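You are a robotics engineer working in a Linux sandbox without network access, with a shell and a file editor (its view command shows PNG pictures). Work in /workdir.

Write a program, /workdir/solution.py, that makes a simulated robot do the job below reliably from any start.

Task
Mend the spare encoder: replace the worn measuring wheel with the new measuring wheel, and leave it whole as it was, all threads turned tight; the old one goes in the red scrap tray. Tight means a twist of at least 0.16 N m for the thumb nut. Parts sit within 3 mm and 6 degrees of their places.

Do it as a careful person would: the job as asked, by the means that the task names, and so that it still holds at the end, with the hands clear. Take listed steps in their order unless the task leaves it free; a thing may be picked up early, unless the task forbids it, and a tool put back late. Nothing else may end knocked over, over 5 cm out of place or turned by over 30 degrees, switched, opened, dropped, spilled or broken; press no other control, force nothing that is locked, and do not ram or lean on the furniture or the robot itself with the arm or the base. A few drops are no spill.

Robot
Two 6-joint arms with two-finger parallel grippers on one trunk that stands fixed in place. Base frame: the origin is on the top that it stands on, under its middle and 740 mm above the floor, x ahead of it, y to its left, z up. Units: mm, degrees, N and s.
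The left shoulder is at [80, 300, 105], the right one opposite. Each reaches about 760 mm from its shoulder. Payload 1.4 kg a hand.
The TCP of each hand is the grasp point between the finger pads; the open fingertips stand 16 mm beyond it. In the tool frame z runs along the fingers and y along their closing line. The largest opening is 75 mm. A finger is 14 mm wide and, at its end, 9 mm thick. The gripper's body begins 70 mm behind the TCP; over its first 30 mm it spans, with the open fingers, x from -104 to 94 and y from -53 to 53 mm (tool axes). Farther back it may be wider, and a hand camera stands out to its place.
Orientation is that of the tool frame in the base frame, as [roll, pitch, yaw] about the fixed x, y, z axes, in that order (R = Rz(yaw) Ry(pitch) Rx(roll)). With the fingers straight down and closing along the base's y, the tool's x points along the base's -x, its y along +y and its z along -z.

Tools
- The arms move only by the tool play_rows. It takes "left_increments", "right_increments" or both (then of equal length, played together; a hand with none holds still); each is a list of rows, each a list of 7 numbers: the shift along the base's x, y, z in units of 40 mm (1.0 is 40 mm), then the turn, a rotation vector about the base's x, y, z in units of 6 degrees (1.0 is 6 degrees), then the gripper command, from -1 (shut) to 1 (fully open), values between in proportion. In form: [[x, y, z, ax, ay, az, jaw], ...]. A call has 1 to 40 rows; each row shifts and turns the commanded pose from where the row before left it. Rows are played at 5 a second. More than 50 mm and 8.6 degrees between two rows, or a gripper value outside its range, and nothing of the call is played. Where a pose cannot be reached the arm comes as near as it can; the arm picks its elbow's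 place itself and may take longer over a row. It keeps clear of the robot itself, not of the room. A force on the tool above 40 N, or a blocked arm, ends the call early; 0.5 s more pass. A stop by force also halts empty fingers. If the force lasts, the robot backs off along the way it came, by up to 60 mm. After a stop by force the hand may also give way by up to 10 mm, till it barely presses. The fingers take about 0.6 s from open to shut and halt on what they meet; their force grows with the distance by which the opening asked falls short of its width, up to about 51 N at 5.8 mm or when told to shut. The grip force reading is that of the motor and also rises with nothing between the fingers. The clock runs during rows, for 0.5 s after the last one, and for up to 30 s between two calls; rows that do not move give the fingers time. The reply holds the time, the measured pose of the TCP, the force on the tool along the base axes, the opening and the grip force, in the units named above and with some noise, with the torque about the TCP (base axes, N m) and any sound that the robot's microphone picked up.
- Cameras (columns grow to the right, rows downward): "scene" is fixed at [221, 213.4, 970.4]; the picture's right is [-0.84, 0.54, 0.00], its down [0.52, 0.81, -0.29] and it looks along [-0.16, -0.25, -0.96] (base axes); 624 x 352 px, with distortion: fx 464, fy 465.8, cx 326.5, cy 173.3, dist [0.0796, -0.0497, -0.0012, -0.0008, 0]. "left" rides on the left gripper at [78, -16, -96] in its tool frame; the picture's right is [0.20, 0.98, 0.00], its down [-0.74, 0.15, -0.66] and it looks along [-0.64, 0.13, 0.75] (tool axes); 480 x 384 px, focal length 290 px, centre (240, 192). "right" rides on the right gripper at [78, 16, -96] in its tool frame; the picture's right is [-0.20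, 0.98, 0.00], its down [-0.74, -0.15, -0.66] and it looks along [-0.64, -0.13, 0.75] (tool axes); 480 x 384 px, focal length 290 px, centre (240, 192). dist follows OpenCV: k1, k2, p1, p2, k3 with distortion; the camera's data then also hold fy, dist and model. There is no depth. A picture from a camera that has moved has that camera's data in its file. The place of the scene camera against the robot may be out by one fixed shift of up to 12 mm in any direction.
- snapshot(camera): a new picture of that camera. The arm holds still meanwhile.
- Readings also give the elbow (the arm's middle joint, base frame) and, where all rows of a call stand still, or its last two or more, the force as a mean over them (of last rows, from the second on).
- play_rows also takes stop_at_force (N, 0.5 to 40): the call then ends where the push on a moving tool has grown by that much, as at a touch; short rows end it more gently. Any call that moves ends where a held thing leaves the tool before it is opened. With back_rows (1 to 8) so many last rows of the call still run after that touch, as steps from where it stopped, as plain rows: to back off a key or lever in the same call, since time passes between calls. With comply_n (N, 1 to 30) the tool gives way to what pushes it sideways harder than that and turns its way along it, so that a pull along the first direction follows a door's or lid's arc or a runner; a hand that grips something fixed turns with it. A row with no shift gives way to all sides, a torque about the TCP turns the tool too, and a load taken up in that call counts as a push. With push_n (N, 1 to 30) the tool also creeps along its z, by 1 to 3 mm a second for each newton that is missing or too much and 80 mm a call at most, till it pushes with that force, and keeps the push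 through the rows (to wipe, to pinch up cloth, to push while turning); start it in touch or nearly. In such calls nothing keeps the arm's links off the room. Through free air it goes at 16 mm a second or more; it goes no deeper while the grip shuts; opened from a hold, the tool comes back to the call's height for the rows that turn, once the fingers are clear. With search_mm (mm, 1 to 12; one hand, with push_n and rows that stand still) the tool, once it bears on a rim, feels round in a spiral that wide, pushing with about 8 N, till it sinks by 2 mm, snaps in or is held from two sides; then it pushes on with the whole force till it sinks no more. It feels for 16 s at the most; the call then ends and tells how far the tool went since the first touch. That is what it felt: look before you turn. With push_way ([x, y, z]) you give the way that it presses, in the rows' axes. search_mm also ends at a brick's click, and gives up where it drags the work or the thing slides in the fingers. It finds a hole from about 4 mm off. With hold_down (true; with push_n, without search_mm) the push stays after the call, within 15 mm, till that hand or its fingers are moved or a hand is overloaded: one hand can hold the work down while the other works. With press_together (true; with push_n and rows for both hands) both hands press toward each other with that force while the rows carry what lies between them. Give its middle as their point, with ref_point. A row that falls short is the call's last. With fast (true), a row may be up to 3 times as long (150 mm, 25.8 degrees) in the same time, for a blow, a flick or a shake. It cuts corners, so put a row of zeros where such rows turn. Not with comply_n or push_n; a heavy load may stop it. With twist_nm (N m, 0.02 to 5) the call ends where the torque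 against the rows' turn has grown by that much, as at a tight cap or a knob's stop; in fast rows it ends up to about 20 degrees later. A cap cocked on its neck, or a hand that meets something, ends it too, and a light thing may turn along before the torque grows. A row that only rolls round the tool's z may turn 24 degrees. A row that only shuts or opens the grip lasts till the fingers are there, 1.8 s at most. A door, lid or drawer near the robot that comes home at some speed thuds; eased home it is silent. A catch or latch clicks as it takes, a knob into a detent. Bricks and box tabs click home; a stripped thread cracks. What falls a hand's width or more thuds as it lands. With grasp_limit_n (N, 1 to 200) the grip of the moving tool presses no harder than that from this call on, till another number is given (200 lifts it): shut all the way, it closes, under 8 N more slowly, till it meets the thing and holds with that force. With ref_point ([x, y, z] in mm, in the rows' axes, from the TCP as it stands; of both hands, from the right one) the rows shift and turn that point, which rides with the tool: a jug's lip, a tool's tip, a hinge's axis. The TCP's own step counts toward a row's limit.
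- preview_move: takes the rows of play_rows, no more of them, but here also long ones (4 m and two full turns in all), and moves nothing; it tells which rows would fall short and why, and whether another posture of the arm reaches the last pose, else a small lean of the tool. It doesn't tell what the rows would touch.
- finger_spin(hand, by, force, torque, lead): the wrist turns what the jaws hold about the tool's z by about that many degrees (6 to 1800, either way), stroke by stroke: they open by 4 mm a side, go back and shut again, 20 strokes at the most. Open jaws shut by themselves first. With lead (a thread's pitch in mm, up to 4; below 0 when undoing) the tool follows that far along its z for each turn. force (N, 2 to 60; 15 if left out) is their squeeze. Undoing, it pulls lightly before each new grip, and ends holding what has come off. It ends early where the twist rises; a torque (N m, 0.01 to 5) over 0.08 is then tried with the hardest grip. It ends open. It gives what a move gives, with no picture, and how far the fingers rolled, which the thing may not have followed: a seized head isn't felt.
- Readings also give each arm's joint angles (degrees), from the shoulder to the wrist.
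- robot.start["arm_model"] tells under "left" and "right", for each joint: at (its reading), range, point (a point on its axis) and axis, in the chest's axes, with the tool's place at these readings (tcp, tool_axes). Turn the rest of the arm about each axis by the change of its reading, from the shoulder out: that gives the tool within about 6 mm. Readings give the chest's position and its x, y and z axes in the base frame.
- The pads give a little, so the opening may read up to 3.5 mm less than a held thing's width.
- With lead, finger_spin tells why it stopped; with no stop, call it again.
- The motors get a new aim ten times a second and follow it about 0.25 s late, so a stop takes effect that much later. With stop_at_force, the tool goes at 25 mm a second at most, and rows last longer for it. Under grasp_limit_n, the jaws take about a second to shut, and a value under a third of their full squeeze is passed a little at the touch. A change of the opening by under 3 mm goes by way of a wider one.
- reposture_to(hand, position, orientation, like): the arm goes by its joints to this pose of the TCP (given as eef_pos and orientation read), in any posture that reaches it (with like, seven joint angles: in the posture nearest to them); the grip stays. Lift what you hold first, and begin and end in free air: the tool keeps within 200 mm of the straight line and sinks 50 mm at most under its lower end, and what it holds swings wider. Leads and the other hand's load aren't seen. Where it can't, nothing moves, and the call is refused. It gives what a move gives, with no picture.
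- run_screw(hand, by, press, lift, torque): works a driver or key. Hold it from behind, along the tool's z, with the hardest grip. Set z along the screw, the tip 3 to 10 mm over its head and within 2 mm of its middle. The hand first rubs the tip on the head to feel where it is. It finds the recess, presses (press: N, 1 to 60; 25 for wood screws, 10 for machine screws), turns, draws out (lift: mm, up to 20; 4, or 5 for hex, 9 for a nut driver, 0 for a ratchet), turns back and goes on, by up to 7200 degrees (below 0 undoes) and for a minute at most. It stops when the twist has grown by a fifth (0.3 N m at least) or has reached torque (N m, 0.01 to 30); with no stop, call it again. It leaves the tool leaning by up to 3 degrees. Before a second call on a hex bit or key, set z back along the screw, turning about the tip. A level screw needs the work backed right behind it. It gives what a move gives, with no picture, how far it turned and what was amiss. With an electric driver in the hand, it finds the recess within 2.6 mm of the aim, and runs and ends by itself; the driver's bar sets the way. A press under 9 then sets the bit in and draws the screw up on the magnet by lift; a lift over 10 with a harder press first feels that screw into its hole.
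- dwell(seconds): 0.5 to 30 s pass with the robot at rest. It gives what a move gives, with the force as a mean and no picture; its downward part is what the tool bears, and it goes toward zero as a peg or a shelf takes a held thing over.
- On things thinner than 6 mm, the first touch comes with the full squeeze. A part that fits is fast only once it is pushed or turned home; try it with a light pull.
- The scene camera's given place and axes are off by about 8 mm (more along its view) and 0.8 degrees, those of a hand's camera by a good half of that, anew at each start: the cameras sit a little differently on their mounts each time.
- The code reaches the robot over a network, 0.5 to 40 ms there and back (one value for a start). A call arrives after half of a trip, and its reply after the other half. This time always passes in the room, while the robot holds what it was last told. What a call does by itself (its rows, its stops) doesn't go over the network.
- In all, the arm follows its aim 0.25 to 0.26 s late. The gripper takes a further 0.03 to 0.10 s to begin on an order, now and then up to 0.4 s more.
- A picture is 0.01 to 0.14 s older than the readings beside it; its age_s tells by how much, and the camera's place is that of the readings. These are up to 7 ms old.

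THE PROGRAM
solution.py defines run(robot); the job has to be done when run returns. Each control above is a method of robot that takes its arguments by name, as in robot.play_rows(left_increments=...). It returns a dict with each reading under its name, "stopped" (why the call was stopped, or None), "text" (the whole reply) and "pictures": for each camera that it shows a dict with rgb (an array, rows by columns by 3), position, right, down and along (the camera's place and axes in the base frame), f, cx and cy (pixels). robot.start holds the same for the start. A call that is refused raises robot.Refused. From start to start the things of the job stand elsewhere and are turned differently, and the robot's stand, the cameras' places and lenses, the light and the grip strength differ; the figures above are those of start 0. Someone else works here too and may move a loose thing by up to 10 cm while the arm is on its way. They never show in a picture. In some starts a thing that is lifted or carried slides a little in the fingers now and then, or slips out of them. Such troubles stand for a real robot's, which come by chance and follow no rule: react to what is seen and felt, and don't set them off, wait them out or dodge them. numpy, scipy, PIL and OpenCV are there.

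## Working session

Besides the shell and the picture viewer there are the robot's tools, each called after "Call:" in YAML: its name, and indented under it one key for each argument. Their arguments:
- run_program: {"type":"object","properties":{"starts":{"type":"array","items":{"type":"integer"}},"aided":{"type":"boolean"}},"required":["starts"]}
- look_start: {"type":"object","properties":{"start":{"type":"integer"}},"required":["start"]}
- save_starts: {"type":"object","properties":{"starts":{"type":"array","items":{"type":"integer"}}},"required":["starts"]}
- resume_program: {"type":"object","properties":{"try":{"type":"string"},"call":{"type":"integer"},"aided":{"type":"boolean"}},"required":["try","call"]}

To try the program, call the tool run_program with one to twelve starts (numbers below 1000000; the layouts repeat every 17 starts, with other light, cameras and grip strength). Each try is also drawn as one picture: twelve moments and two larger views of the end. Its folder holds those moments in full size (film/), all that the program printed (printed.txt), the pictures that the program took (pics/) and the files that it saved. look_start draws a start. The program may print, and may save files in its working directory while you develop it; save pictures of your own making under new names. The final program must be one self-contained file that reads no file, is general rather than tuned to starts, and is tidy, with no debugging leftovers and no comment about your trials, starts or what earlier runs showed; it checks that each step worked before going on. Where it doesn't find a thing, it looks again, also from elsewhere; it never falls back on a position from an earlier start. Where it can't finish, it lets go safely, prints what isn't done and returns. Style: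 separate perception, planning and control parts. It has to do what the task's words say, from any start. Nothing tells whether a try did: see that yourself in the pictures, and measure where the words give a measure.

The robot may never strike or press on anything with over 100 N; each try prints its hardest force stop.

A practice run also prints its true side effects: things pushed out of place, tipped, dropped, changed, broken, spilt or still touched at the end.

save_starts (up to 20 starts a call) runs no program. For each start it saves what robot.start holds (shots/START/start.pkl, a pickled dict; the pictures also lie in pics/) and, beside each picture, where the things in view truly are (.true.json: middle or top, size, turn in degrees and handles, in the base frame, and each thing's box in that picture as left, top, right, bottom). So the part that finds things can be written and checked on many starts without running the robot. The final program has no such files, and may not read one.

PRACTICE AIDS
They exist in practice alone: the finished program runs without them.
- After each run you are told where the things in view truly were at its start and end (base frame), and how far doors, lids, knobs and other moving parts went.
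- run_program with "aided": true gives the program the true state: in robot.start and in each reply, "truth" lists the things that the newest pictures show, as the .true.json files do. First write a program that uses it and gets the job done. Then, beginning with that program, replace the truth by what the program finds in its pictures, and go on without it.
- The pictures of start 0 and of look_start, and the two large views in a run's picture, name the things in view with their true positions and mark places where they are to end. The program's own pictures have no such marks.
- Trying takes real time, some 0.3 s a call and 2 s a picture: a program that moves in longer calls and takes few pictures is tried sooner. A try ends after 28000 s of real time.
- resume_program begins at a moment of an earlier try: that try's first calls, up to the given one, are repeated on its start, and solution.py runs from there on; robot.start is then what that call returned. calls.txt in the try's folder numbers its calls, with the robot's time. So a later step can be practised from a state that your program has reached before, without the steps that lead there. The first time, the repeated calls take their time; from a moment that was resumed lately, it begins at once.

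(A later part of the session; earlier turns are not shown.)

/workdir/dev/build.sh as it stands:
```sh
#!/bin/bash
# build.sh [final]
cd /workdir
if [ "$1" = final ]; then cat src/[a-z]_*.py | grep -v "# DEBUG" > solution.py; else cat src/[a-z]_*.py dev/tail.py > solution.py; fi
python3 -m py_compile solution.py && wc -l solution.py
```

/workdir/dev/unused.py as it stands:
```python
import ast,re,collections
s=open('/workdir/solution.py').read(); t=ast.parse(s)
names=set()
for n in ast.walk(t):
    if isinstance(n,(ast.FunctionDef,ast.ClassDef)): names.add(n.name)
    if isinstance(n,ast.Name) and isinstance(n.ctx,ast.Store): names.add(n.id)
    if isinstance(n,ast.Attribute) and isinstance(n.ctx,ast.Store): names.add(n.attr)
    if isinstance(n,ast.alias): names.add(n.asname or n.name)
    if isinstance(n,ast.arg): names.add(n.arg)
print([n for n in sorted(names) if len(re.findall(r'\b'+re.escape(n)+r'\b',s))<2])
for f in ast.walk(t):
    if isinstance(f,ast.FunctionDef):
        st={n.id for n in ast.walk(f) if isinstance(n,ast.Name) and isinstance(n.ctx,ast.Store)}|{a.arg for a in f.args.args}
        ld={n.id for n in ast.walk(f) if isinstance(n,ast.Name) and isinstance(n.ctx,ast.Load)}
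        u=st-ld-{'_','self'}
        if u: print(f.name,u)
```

```bash
cd /workdir && dev/build.sh final && python3 dev/unused.py; awk 'length>120' solution.py | wc -l; cp solution.py final_v4.py; sed -n 1,420p solution.py
```

```text
2066 solution.py
['run']
model {'eye'}
0
"""Replace the measuring wheel of the spare encoder.

The arms' readings are only roughly true, so every close move is aimed by the hand's own camera:
models of the fingers, the encoder and the loose parts are fitted to the edges in its pictures.

Parts: geometry, perception, planning, control, the job.  Units: mm, degrees, N, N m.
"""
import re
from dataclasses import dataclass, replace
from itertools import chain, product

import cv2
import numpy as np
from scipy.ndimage import map_coordinates
from scipy.spatial.transform import Rotation


class Trouble(Exception):
    """A step did not work and cannot be put right."""


class Retry(Exception):
    """A step did not work, but may when begun anew."""


# =====================================================================================
# Geometry: poses are 4 x 4 matrices
# =====================================================================================

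def pose(position=(0, 0, 0), turn=(0, 0, 0)):
    """Pose from a position and a rotation vector."""
    matrix = np.eye(4)
    matrix[:3, :3] = Rotation.from_rotvec(np.asarray(turn, float), degrees=True).as_matrix()
    matrix[:3, 3] = position
    return matrix


def pose_from_axes(position, x, y, z):
    matrix = pose(position)
    matrix[:3, :3] = Rotation.from_matrix(np.array([x, y, z], float).T).as_matrix()
    return matrix


def inverse(matrix):
    return np.linalg.inv(matrix)


def carry(matrix, points):
    return np.asarray(points, float) @ matrix[:3, :3].T + matrix[:3, 3]


def place_of(matrix):
    return matrix[:3, 3].copy()


def difference(start, end):
    """Shift and rotation vector, both in the outer axes, that lead from one pose to another."""
    turn = Rotation.from_matrix(end[:3, :3] @ start[:3, :3].T).as_rotvec(degrees=True)
    return np.r_[end[:3, 3] - start[:3, 3], turn]


def nudged(matrix, shift=(0, 0, 0), turn=(0, 0, 0), pivot=None):
    """The pose turned about a pivot (its own origin by default) and shifted, in the outer axes."""
    pivot = place_of(matrix) if pivot is None else np.asarray(pivot, float)
    return pose(pivot + shift, turn) @ pose(-pivot) @ matrix


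def raised(matrix, height):
    return nudged(matrix, (0, 0, height))


def tool_pose(position, heading, lean=0.0):
    """Fingers down, the camera looking towards the heading; a lean swings the tips that way."""
    return pose(position, (0, 0, heading)) @ pose(turn=(0, 180 - lean, 0))


def bearing(vector):
    return float(np.degrees(np.arctan2(vector[1], vector[0])))


def direction(angle):
    angle = np.radians(angle)
    return np.stack([np.cos(angle), np.sin(angle), np.zeros_like(angle)], -1)


def heading_of(tool):
    return wrapped(bearing(tool[:3, 1]) - 90)


def lean_of(tool):
    return float(np.degrees(np.arctan2(tool[:3, 2] @ direction(heading_of(tool)), -tool[2, 2])))


def tilt_of(matrix):
    return float(np.degrees(np.arccos(np.clip(matrix[2, 2], -1, 1))))


def is_upright(matrix):
    return tilt_of(matrix) < 7


def wrapped(angle, period=360.0):
    return (angle + period / 2) % period - period / 2


def length(vector):
    return float(np.linalg.norm(vector))


# =====================================================================================
# Perception: pictures, and fitting a model's edges to them
# =====================================================================================

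class Picture:
    """An undistorted picture with the channels in which edges are sought."""

    def __init__(self, data):
        self.focal = np.array([data["f"], data.get("fy", data["f"])], float)
        self.centre = np.array([data["cx"], data["cy"]], float) - 0.5
        self.stated_pose = pose_from_axes(data["position"], data["right"], data["down"], data["along"])
        rgb = np.ascontiguousarray(data["rgb"], np.uint8)
        if data.get("dist") is not None:
            lens = np.diag([*self.focal, 1.0])
            lens[:2, 2] = self.centre
            rgb = cv2.undistort(rgb, lens, np.asarray(data["dist"], float))
        self.rgb = rgb.astype(np.float32)
        self.size = np.array(rgb.shape[1::-1])
        grey = self.rgb.mean(2)
        red, green, blue = self.rgb.transpose(2, 0, 1)
        self.channels = {"light": 2.5 * grey / np.percentile(grey, 75), "shade": np.log(grey + 10),
                         "blue": 2 * np.log((blue + 8) / (red + 8)), "gold": 2 * (green - blue) / (grey + 10)}
        self.covered = np.zeros(grey.shape, bool)
        self.backdrop = None        # an earlier picture from the same place
        self._slopes = {}

    def project(self, points):
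        """Pixels of points given in the camera's frame."""
        return points[..., :2] / np.maximum(points[..., 2:], 1.0) * self.focal + self.centre

    def shows(self, pixels):
        inside = ((pixels > 3) & (pixels < self.size - 4)).all(-1)
        column, row = np.moveaxis(np.clip(pixels, 0, self.size - 1).astype(int), -1, 0)
        return inside & ~self.covered[row, column]

    def cover(self, points, margin=4):
        """Mark as hidden the convex outline of points given in the camera's frame."""
        if points[:, 2].max() < 30:
            return
        mask = np.zeros(self.covered.shape, np.uint8)
        hull = cv2.convexHull(np.clip(self.project(points), -2000, 2000).round().astype(np.int32))
        cv2.fillConvexPoly(mask, hull, 1)
        cv2.polylines(mask, [hull], True, 1, 2 * margin)
        self.covered |= mask > 0

    def sample(self, channel, pixels):
        return map_coordinates(self.channels[channel], [pixels[..., 1], pixels[..., 0]], order=1, mode="nearest")

    def slopes(self, channel, blur):
        """How a blurred channel rises to the right and downwards."""
        if (channel, blur) not in self._slopes:
            smooth = cv2.GaussianBlur(self.channels[channel], (0, 0), blur)
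            self._slopes[channel, blur] = np.gradient(smooth)[::-1]
        return self._slopes[channel, blur]


@dataclass
class Edge:
    """Points on a model's edge.  The channel rises (sign 1), falls (-1) or just changes (0) outwards."""
    points: np.ndarray
    along: np.ndarray
    outward: np.ndarray
    channel: str
    sign: int

    def only(self, keep):
        return Edge(self.points[keep], self.along[keep], self.outward[keep], self.channel, self.sign)

    def in_picture(self, picture, in_camera):
        """The points' pixels and the edge's outward normals there."""
        pixels, ahead, outside = (picture.project(carry(in_camera, self.points + 0.1 * step))
                                  for step in (0, self.along, self.outward))
        normals = (ahead - pixels)[:, ::-1] * [1, -1]
        normals /= np.linalg.norm(normals, axis=1, keepdims=True) + 1e-12
        return pixels, normals * np.sign(((outside - pixels) * normals).sum(1, keepdims=True))


def line_edge(start, end, outward, count, channel, sign, trim=0.1):
    start, end = np.asarray(start, float), np.asarray(end, float)
    points = start + np.linspace(trim, 1 - trim, count)[:, None] * (end - start)
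    along = np.tile((end - start) / length(end - start), (count, 1))
    return Edge(points, along, np.tile(np.asarray(outward, float), (count, 1)), channel, sign)


def ring_edge(eye, radius, height, side, channel, sign, count=48, middle=(0, 0)):
    """A level circle: its "near" or "far" half as seen from the eye, or "all" of it."""
    angles = np.arange(count) * 360 / count
    outward = direction(angles)
    edge = Edge(outward * radius + [*middle, height], direction(angles + 90), outward, channel, sign)
    facing = outward[:, :2] @ (eye[:2] - middle) - radius
    return edge.only({"near": facing > 0, "far": facing <= 0, "all": np.ones(count, bool)}[side])


def outline_edges(eye, radius, foot, top, channel, sign):
    """The outline of an upright cylinder, wherever the eye is."""
    edges = []
    for height, facing in ((top, 1), (foot, -1)):
        side = "far" if (eye[2] - height) * facing > 0 else "near"
        edges.append(ring_edge(eye, radius, height, side, channel, sign, int(1.5 * radius) + 16))
        edges[-1].outward[:, 2] = facing
    if length(eye[:2]) > radius:
        grazing = np.degrees(np.arccos(radius / length(eye[:2])))
        for outward in direction(bearing(eye) + np.array([-grazing, grazing])):
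            ends = [radius * outward + [0, 0, height] for height in (foot, top)]
            edges.append(line_edge(*ends, outward, 3, channel, sign, 0.2))
    return edges


def tyre_edges(eye, radius, height, half_width):
    """Both borders of the near half of a dark, round band."""
    ring = ring_edge(eye, radius, height, "near", "shade", 1, 60)
    across = np.cross(ring.along, eye - ring.points)
    across /= np.linalg.norm(across, axis=1, keepdims=True)
    return [replace(ring, points=ring.points + half_width * way, outward=way) for way in (across, -across)]


def behind_cylinders(points, eye, cylinders, margin=1.5):
    """Which points are hidden by upright cylinders (radius, foot, top) on the z axis, their own apart."""
    sight = eye - points
    closest = -(points[:, :2] * sight[:, :2]).sum(1) / (sight[:, :2] ** 2).sum(1)
    spread = np.linalg.norm(points[:, :2], axis=1)
    hidden = np.zeros(len(points), bool)
    for radius, foot, top in cylinders:
        enter, leave = np.sort([(level - points[:, 2]) / (sight[:, 2] + 1e-9) for level in (foot, top)], axis=0).clip(0)
        nearest = points[:, :2] + np.clip(closest, enter, leave)[:, None] * sight[:, :2]
        own = (spread < radius + margin) & (points[:, 2] > foot - 1) & (points[:, 2] < top + 1)
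        hidden |= ~own & (leave * np.abs(sight[:, 2]) > 1) & (np.linalg.norm(nearest, axis=1) < radius + margin)
    return hidden


def cylinder_points(radius, foot, top):
    ring = direction(np.arange(0, 360, 15.0)) * radius
    return np.vstack([ring + [0, 0, foot], ring + [0, 0, top]])


def strongest_steps(picture, edge, pixels, normals, reach):
    """Along each normal: the offset and the strength of the best step of the edge's kind."""
    offsets = np.arange(-reach - 1.5, reach + 1.51, 0.5)
    line = pixels[:, None] + offsets[:, None] * normals[:, None]
    sideways = (normals[:, ::-1] * [1, -1])[:, None]
    profile = np.mean([picture.sample(edge.channel, line + k * sideways) for k in (-1, 0, 1)], 0)
    slope = (profile[:, 4:] + profile[:, 3:-1] - profile[:, 1:-3] - profile[:, :-4]) / 2
    slope = slope * edge.sign if edge.sign else np.abs(slope)
    before, here, after, offsets = slope[:, :-2], slope[:, 1:-1], slope[:, 2:], offsets[3:-3]
    merit = here * (here >= before) * (here >= after) * np.exp(-0.5 * (offsets / reach) ** 2)
    best = np.arange(len(pixels)), merit.argmax(1)
    bend = np.minimum(before[best] - 2 * here[best] + after[best], -1e-6)
    return offsets[best[1]] + 0.25 * (before[best] - after[best]) / bend, np.where(merit[best] > 0, here[best], 0)


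@dataclass
class Fit:
    """A fitted pose, the share of the visible model points that lie on an edge, and their number."""
    pose: np.ndarray
    share: float
    support: float

    @property
    def majority(self):
        """By how many the points on an edge outnumber the others."""
        return self.support * (2 - 1 / max(self.share, 0.01))


def visible_edges(picture, model, in_camera):
    """(edge, pixels, normals) for what the picture can show of a model."""
    found = []
    for edge in model(place_of(inverse(in_camera))):
        pixels, normals = edge.in_picture(picture, in_camera)
        keep = picture.shows(pixels)
        if keep.any():
            found.append((edge.only(keep), pixels[keep], normals[keep]))
    return found


def fit_model(picture, camera, model, start, doubt, reaches=(8, 5, 3, 2, 1.5), expected=None, pivot=None):
    """Pose of a model (a function from the eye's place to edges) that lays it on the picture's edges.

    All poses share one frame.  The doubt says, for each shift and each turn about the pivot,
    how far the model may be from where it is expected.
    """
    expected = start if expected is None else expected
    pivot = place_of(expected) if pivot is None else pivot
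    to_camera, stiffness = inverse(camera), 1 / np.asarray(doubt, float) ** 2
    state = difference(pose(pivot), start @ inverse(expected) @ pose(pivot))

    def placed(change):
        return nudged(expected, change[:3], change[3:], pivot)

    misses, shown = np.zeros(0), 0
    for reach in reaches:
        matches, shown = [np.zeros((0, 7))], 0
        for edge, pixels, normals in visible_edges(picture, model, to_camera @ placed(state)):
            offsets, strengths = strongest_steps(picture, edge, pixels, normals, reach)
            matches.append(np.c_[edge.points, pixels + normals * offsets[:, None], normals][strengths > 0.08])
            shown += len(pixels)
        points, targets, normals = np.split(np.vstack(matches), [3, 5], axis=1)

        def gaps(change):
            return ((picture.project(carry(to_camera @ placed(change), points)) - targets) * normals).sum(1)

        misses = gaps(state)
        slopes = np.stack([(gaps(state + 0.01 * step) - misses) / 0.01 for step in np.eye(6)], 1)
        scale, step = reach / 4, np.zeros(6)
        for _ in range(6):
            weights = 1 / (scale ** 2 + (misses + slopes @ step) ** 2) / 2
            normal_matrix = slopes.T @ (slopes * weights[:, None]) + np.diag(stiffness)
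            step = -np.linalg.solve(normal_matrix, slopes.T @ (weights * misses) + stiffness * state)
        state = state + step
        misses = gaps(state)
    support = int((np.abs(misses) < 0.7).sum())
    return Fit(placed(state), support / max(shown, 1), support)


def agreement(picture, camera, model, place, tolerance, full_step):
    """For each visible point of a model, from 0 to 1, how clearly an edge runs there."""
    steps = [strongest_steps(picture, *seen, 2.5 * tolerance)
             for seen in visible_edges(picture, model, inverse(camera) @ place)]
    return np.concatenate([np.zeros(0)] + [np.minimum(strength / full_step, 1) * np.exp(-(offset / tolerance) ** 2)
                                           for offset, strength in steps])


def swing_onto_edges(picture, camera, model, start, span, blur=2.5):
    """The model swung about the camera, by up to span pixels, to where its edges answer best."""
    shifts = np.stack(np.meshgrid(*[np.arange(-span, span + 1, 2)] * 2), -1).reshape(-1, 1, 2)
    score = -2e-4 * (shifts[:, 0] ** 2).sum(1) / span
    seen = visible_edges(picture, model, inverse(camera) @ start)
    if not seen:
        return start
    for edge, pixels, normals in seen:
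        column, row = np.moveaxis(np.clip(pixels + shifts, 0, picture.size - 1).round().astype(int), -1, 0)
        right, down = picture.slopes(edge.channel, blur)
        slope = right[row, column] * normals[:, 0] + down[row, column] * normals[:, 1]
        slope = slope * edge.sign if edge.sign else np.abs(slope) / 2
        score = score + (np.tanh(slope / 0.08) * picture.shows(pixels + shifts)).sum(1)
    middle = np.vstack([pixels for _, pixels, _ in seen]).mean(0)
    old, new = (camera[:3, :3] @ np.r_[(pixel - picture.centre) / picture.focal, 1]
                for pixel in (middle, middle + shifts[score.argmax(), 0]))
    turn = np.degrees(np.cross(old, new) / length(old) / length(new))
    return nudged(start, turn=turn, pivot=place_of(camera))


# =====================================================================================
# Perception: the shapes of the fingers, the encoder and its parts
# =====================================================================================

@dataclass(frozen=True)
class Part:
    """A turned part.  Its frame lies in the middle of its underside."""
    name: str
    colour: str
    solids: tuple           # upright cylinders: radius, foot, top
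    rings: tuple            # circles that show sharply from above: radius, height, side, channel, sign
    outline: tuple          # cylinders whose outlines show from any side: radius, foot, top, channel, sign
    hollows: tuple          # dark circles on its ends: radius, height, channel
    tilts: tuple            # at which it can rest on a flat top
    seat: float             # height of its underside on the encoder
    tip_height: float       # of the fingertips above its underside, in the usual grip
    grip_width: float
    grip_lean: float = 0.0  # leaning fingers let the arm reach higher
    tyre: tuple = ()        # a dark band that shows from the side: radius, height, half width
    hex_bore: bool = False
    either_way_up: bool = False

    @property
    def radius(self):
        return max(solid[0] for solid in self.solids)

    @property
    def height(self):
        return self.solids[-1][2]

    @property
    def tipping_angle(self):
        """The tilt from which it still falls back on its underside."""
        return float(np.degrees(np.arctan2(self.solids[0][0], self.height / 2)))

    def width_when(self, place):
        """A part that is more on its side than upright is gripped where it is widest."""
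        return self.grip_width if tilt_of(place) < 45 else 2 * self.radius

    def middle(self, place):
        return carry(place, (0, 0, self.height / 2))

    def lowest(self, place):
        return min(carry(place, cylinder_points(*solid))[:, 2].min() for solid in self.solids)

    def footing(self, place):
        """The spot under its middle on the level that bears it."""
        return np.r_[self.middle(place)[:2], self.lowest(place)]

    def settled(self, found):
        """A measured pose, made exactly level if the part seems to lie on one of its ends."""
        if is_upright(found):
            return pose(place_of(found))
        return self.set_on(self.footing(found), pose(turn=(180, 0, 0))) if tilt_of(found) > 165 else found

    def set_on(self, place, attitude):
        """The pose, turned like this one, in which the part rests on a place."""
        return nudged(attitude, place - self.footing(attitude))


@dataclass(frozen=True)
class Tray:
    name: str = "scrap tray"
    colour: str = "red"
    half: tuple = (70.0, 60.0)
    radius: float = 62.0
    height: float = 28.0
    floor: float = 4.0
```

Call:
run_program:
  starts: [600,601,602,603,604,605,606,607,608,609,610,611]

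```text
start 600: the program ran to its end; ended at 632 s after 384 calls; force stops 0; side effects: none; picture: runs/075_start600/film.png
truly, at the start (base frame, mm): new measuring wheel middle [142.0, 167.0, 12.0], turned -43.0 degrees; thumb nut middle [130.0, 30.0, 111.0], turned -90.0 degrees; worn measuring wheel middle [130.0, 30.0, 78.0], turned -90.0 degrees; red scrap tray top [239.0, -124.0, 4.0], turned -70.0 degrees; scrap tray middle [239.0, -124.0, 14.0], turned -70.0 degrees
truly, at the end (base frame, mm): new measuring wheel middle [130.0, 30.0, 78.0], turned 31.0 degrees; clamp washer middle [129.0, 30.0, 95.0], turned -97.0 degrees; thumb nut middle [130.0, 30.0, 111.0], turned 29.0 degrees; worn measuring wheel middle [238.0, -128.0, 16.0], turned -106.0 degrees; red scrap tray top [239.0, -124.0, 4.0], turned -70.0 degrees; scrap tray middle [239.0, -124.0, 14.0], turned -70.0 degrees
Done: the new wheel is on, the thumb nut is tight and the worn wheel is in the tray.

start 601: the program ran to its end; ended at 702 s after 428 calls; force stops 0; side effects: none; picture: runs/075_start601/film.png
truly, at the start (base frame, mm): new measuring wheel middle [122.0, 191.0, 12.0], turned -83.0 degrees; thumb nut middle [130.0, 30.0, 111.0], turned -90.0 degrees; worn measuring wheel middle [130.0, 30.0, 78.0], turned -90.0 degrees; red scrap tray top [222.0, -146.0, 4.0], turned -88.0 degrees; scrap tray middle [222.0, -146.0, 14.0], turned -88.0 degrees
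truly, at the end (base frame, mm): new measuring wheel middle [130.0, 30.0, 78.0], turned -149.0 degrees; clamp washer middle [130.0, 29.0, 95.0], turned -84.0 degrees; thumb nut middle [130.0, 30.0, 111.0], turned 31.0 degrees; worn measuring wheel middle [219.0, -151.0, 16.0], turned -108.0 degrees; red scrap tray top [222.0, -146.0, 4.0], turned -88.0 degrees; scrap tray middle [222.0, -146.0, 14.0], turned -88.0 degrees
Done: the new wheel is on, the thumb nut is tight and the worn wheel is in the tray.

start 602: the program ran to its end; ended at 743 s after 648 calls; force stops 0; side effects: none; picture: runs/075_start602/film.png
truly, at the start (base frame, mm): new measuring wheel middle [32.0, 167.0, 12.0], turned -81.0 degrees; thumb nut middle [130.0, 30.0, 111.0], turned -90.0 degrees; worn measuring wheel middle [130.0, 30.0, 78.0], turned -90.0 degrees; red scrap tray top [203.0, -133.0, 4.0], turned -91.0 degrees; scrap tray middle [203.0, -133.0, 14.0], turned -91.0 degrees
truly, at the end (base frame, mm): new measuring wheel middle [130.0, 30.0, 78.0], turned -30.0 degrees; clamp washer middle [130.0, 30.0, 95.0], turned -95.0 degrees; thumb nut middle [130.0, 30.0, 111.0], turned 28.0 degrees; worn measuring wheel middle [203.0, -136.0, 16.0], turned -101.0 degrees; red scrap tray top [203.0, -133.0, 4.0], turned -91.0 degrees; scrap tray middle [203.0, -133.0, 14.0], turned -91.0 degrees
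Done: the new wheel is on, the thumb nut is tight and the worn wheel is in the tray.

start 603: the program ran to its end; ended at 617 s after 393 calls; force stops 0; side effects: none; picture: runs/075_start603/film.png
truly, at the start (base frame, mm): new measuring wheel middle [25.0, 147.0, 12.0], turned -57.0 degrees; clamp washer middle [130.0, 30.0, 95.0], turned -90.0 degrees; thumb nut middle [130.0, 30.0, 111.0], turned -90.0 degrees; worn measuring wheel middle [130.0, 30.0, 78.0], turned -90.0 degrees; red scrap tray top [245.0, -125.0, 4.0], turned -105.0 degrees; scrap tray middle [245.0, -125.0, 14.0], turned -105.0 degrees
truly, at the end (base frame, mm): new measuring wheel middle [130.0, 30.0, 78.0], turned 91.0 degrees; clamp washer middle [130.0, 29.0, 95.0], turned -99.0 degrees; thumb nut middle [130.0, 30.0, 111.0], turned 26.0 degrees; worn measuring wheel middle [242.0, -131.0, 16.0], turned -108.0 degrees; red scrap tray top [245.0, -125.0, 4.0], turned -105.0 degrees; scrap tray middle [245.0, -125.0, 14.0], turned -105.0 degrees
Done: the new wheel is on, the thumb nut is tight and the worn wheel is in the tray.

start 604: the program ran to its end; ended at 728 s after 406 calls; force stops 0; side effects: none; picture: runs/075_start604/film.png
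truly, at the start (base frame, mm): new measuring wheel middle [191.0, 211.0, 12.0], turned -37.0 degrees; thumb nut middle [130.0, 30.0, 111.0], turned -90.0 degrees; worn measuring wheel middle [130.0, 30.0, 78.0], turned -90.0 degrees; red scrap tray top [222.0, -174.0, 4.0], turned -104.0 degrees; scrap tray middle [222.0, -174.0, 14.0], turned -104.0 degrees
truly, at the end (base frame, mm): new measuring wheel middle [130.0, 30.0, 78.0], turned 30.0 degrees; clamp washer middle [131.0, 30.0, 95.0], turned -97.0 degrees; thumb nut middle [130.0, 30.0, 111.0], turned 30.0 degrees; worn measuring wheel middle [217.0, -180.0, 16.0], turned -113.0 degrees; red scrap tray top [222.0, -174.0, 4.0], turned -104.0 degrees; scrap tray middle [222.0, -174.0, 14.0], turned -104.0 degrees
Done: the new wheel is on, the thumb nut is tight and the worn wheel is in the tray.

start 605: the program ran to its end; ended at 739 s after 418 calls; force stops 0; side effects: none; picture: runs/075_start605/film.png
truly, at the start (base frame, mm): new measuring wheel middle [165.0, 234.0, 12.0], turned -79.0 degrees; clamp washer middle [130.0, 30.0, 95.0], turned -90.0 degrees; thumb nut middle [130.0, 30.0, 111.0], turned -90.0 degrees; worn measuring wheel middle [130.0, 30.0, 78.0], turned -90.0 degrees; red scrap tray top [239.0, -118.0, 4.0], turned -91.0 degrees; scrap tray middle [239.0, -118.0, 14.0], turned -91.0 degrees
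truly, at the end (base frame, mm): new measuring wheel middle [130.0, 30.0, 78.0], turned -33.0 degrees; clamp washer middle [130.0, 29.0, 95.0], turned -99.0 degrees; thumb nut middle [130.0, 30.0, 111.0], turned 29.0 degrees; worn measuring wheel middle [237.0, -122.0, 16.0], turned -105.0 degrees; red scrap tray top [239.0, -118.0, 4.0], turned -91.0 degrees; scrap tray middle [239.0, -118.0, 14.0], turned -91.0 degrees
Setback: the new wheel slipped out of the fingers.
Done: the new wheel is on, the thumb nut is tight and the worn wheel is in the tray.

start 606: the program ran to its end; ended at 604 s after 391 calls; force stops 0; side effects: none; picture: runs/075_start606/film.png
truly, at the start (base frame, mm): new measuring wheel middle [217.0, 192.0, 12.0], turned -105.0 degrees; thumb nut middle [130.0, 30.0, 111.0], turned -90.0 degrees; worn measuring wheel middle [130.0, 30.0, 78.0], turned -90.0 degrees; red scrap tray top [222.0, -135.0, 4.0], turned -84.0 degrees; scrap tray middle [222.0, -135.0, 14.0], turned -84.0 degrees
truly, at the end (base frame, mm): new measuring wheel middle [130.0, 30.0, 78.0], turned -89.0 degrees; clamp washer middle [129.0, 30.0, 95.0], turned -99.0 degrees; thumb nut middle [130.0, 30.0, 111.0], turned 24.0 degrees; worn measuring wheel middle [218.0, -140.0, 16.0], turned -105.0 degrees; red scrap tray top [222.0, -135.0, 4.0], turned -84.0 degrees; scrap tray middle [222.0, -135.0, 14.0], turned -84.0 degrees
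Done: the new wheel is on, the thumb nut is tight and the worn wheel is in the tray.

start 607: the program ran to its end; ended at 756 s after 428 calls; force stops 0; side effects: none; picture: runs/075_start607/film.png
truly, at the start (base frame, mm): new measuring wheel middle [38.0, 120.0, 12.0], turned -104.0 degrees; clamp washer middle [130.0, 30.0, 95.0], turned -90.0 degrees; thumb nut middle [130.0, 30.0, 111.0], turned -90.0 degrees; worn measuring wheel middle [130.0, 30.0, 78.0], turned -90.0 degrees; red scrap tray top [198.0, -120.0, 4.0], turned -71.0 degrees; scrap tray middle [198.0, -120.0, 14.0], turned -71.0 degrees
truly, at the end (base frame, mm): new measuring wheel middle [130.0, 30.0, 78.0], turned -152.0 degrees; clamp washer middle [130.0, 30.0, 95.0], turned -103.0 degrees; thumb nut middle [130.0, 30.0, 111.0], turned 6.0 degrees; worn measuring wheel middle [196.0, -125.0, 16.0], turned -97.0 degrees; red scrap tray top [198.0, -120.0, 4.0], turned -71.0 degrees; scrap tray middle [198.0, -120.0, 14.0], turned -71.0 degrees
Done: the new wheel is on, the thumb nut is tight and the worn wheel is in the tray.

start 608: the program ran to its end; ended at 503 s after 3966 calls; force stops 0; side effects: none; picture: runs/075_start608/film.png
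truly, at the start (base frame, mm): new measuring wheel middle [14.0, 150.0, 12.0], turned -34.0 degrees; clamp washer middle [130.0, 30.0, 95.0], turned -90.0 degrees; thumb nut middle [130.0, 30.0, 111.0], turned -90.0 degrees; worn measuring wheel middle [130.0, 30.0, 78.0], turned -90.0 degrees; red scrap tray top [229.0, -109.0, 4.0], turned -109.0 degrees; scrap tray middle [229.0, -109.0, 14.0], turned -109.0 degrees
truly, at the end (base frame, mm): new measuring wheel middle [75.0, 109.0, 19.0], turned -76.0 degrees; clamp washer middle [261.0, 81.0, 5.0], turned -71.0 degrees; thumb nut middle [216.0, 156.0, 11.0], turned -4.0 degrees; worn measuring wheel middle [227.0, -116.0, 16.0], turned -102.0 degrees; red scrap tray top [229.0, -109.0, 4.0], turned -109.0 degrees; scrap tray middle [229.0, -109.0, 14.0], turned -109.0 degrees
Setback: the right arm did not get through (no way found).
Setback: the right arm finds no way to lay the new wheel down.
Setback: the right arm finds no way to lay the new wheel down.
Setback: the right arm finds no way to lay the new wheel down.
Setback: the right arm finds no way to lay the new wheel down.
Setback: the right arm finds no way to lay the new wheel down.
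Setback: the right arm finds no way to lay the new wheel down.
Setback: the right arm finds no way to lay the new wheel down.
Setback: the right arm finds no way to lay the new wheel down.
Setback: the right arm finds no way to lay the new wheel down.
Setback: the right arm finds no way to lay the new wheel down.
Setback: the right arm finds no way to lay the new wheel down.
Setback: the right arm finds no way to lay the new wheel down.
Setback: the right arm finds no way to lay the new wheel down.
Setback: the right arm finds no way to lay the new wheel down.
Setback: the right arm finds no way to lay the new wheel down.
Stopped: it failed 16 times.  Not done: fit the new wheel; refit the washer; tighten the thumb nut
The right hand could not be cleared: the right arm finds no way to lay the new wheel down.
The right hand could not be cleared: the right arm did not get through (no way found).
The right hand could not be cleared: the right arm did not get through (no way found).

start 609: the program ran to its end; ended at 766 s after 400 calls; force stops 0; side effects: none; picture: runs/075_start609/film.png
truly, at the start (base frame, mm): new measuring wheel middle [12.0, 148.0, 12.0], turned -97.0 degrees; thumb nut middle [130.0, 30.0, 111.0], turned -90.0 degrees; worn measuring wheel middle [130.0, 30.0, 78.0], turned -90.0 degrees; red scrap tray top [172.0, -127.0, 4.0], turned -69.0 degrees; scrap tray middle [172.0, -127.0, 14.0], turned -69.0 degrees
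truly, at the end (base frame, mm): new measuring wheel middle [130.0, 30.0, 78.0], turned 29.0 degrees; clamp washer middle [130.0, 29.0, 95.0], turned -64.0 degrees; thumb nut middle [130.0, 30.0, 111.0], turned 28.0 degrees; worn measuring wheel middle [171.0, -130.0, 16.0], turned -93.0 degrees; red scrap tray top [172.0, -127.0, 4.0], turned -69.0 degrees; scrap tray middle [172.0, -127.0, 14.0], turned -69.0 degrees
Setback: the washer is not where it was.
Done: the new wheel is on, the thumb nut is tight and the worn wheel is in the tray.

start 610: the program ran to its end; ended at 756 s after 424 calls; force stops 0; side effects: none; picture: runs/075_start610/film.png
truly, at the start (base frame, mm): new measuring wheel middle [101.0, 147.0, 12.0], turned -67.0 degrees; thumb nut middle [130.0, 30.0, 111.0], turned -90.0 degrees; worn measuring wheel middle [130.0, 30.0, 78.0], turned -90.0 degrees; red scrap tray top [219.0, -177.0, 4.0], turned -58.0 degrees; scrap tray middle [219.0, -177.0, 14.0], turned -58.0 degrees
truly, at the end (base frame, mm): new measuring wheel middle [130.0, 30.0, 78.0], turned -89.0 degrees; clamp washer middle [130.0, 31.0, 95.0], turned -81.0 degrees; thumb nut middle [130.0, 30.0, 111.0], turned 22.0 degrees; worn measuring wheel middle [218.0, -181.0, 16.0], turned -112.0 degrees; red scrap tray top [219.0, -177.0, 4.0], turned -58.0 degrees; scrap tray middle [219.0, -177.0, 14.0], turned -58.0 degrees
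Setback: the washer slipped out of the fingers.
Done: the new wheel is on, the thumb nut is tight and the worn wheel is in the tray.

start 611: the program ran to its end; ended at 759 s after 681 calls; force stops 0; side effects: none; picture: runs/075_start611/film.png
truly, at the start (base frame, mm): new measuring wheel middle [45.0, 153.0, 12.0], turned -36.0 degrees; thumb nut middle [130.0, 30.0, 111.0], turned -90.0 degrees; worn measuring wheel middle [130.0, 30.0, 78.0], turned -90.0 degrees; red scrap tray top [167.0, -160.0, 4.0], turned -97.0 degrees; scrap tray middle [167.0, -160.0, 14.0], turned -97.0 degrees
truly, at the end (base frame, mm): new measuring wheel middle [130.0, 30.0, 78.0], turned -90.0 degrees; clamp washer middle [130.0, 30.0, 95.0], turned -96.0 degrees; thumb nut middle [130.0, 30.0, 111.0], turned 29.0 degrees; worn measuring wheel middle [166.0, -165.0, 16.0], turned -143.0 degrees; red scrap tray top [167.0, -160.0, 4.0], turned -97.0 degrees; scrap tray middle [167.0, -160.0, 14.0], turned -97.0 degrees
Done: the new wheel is on, the thumb nut is tight and the worn wheel is in the tray.
```

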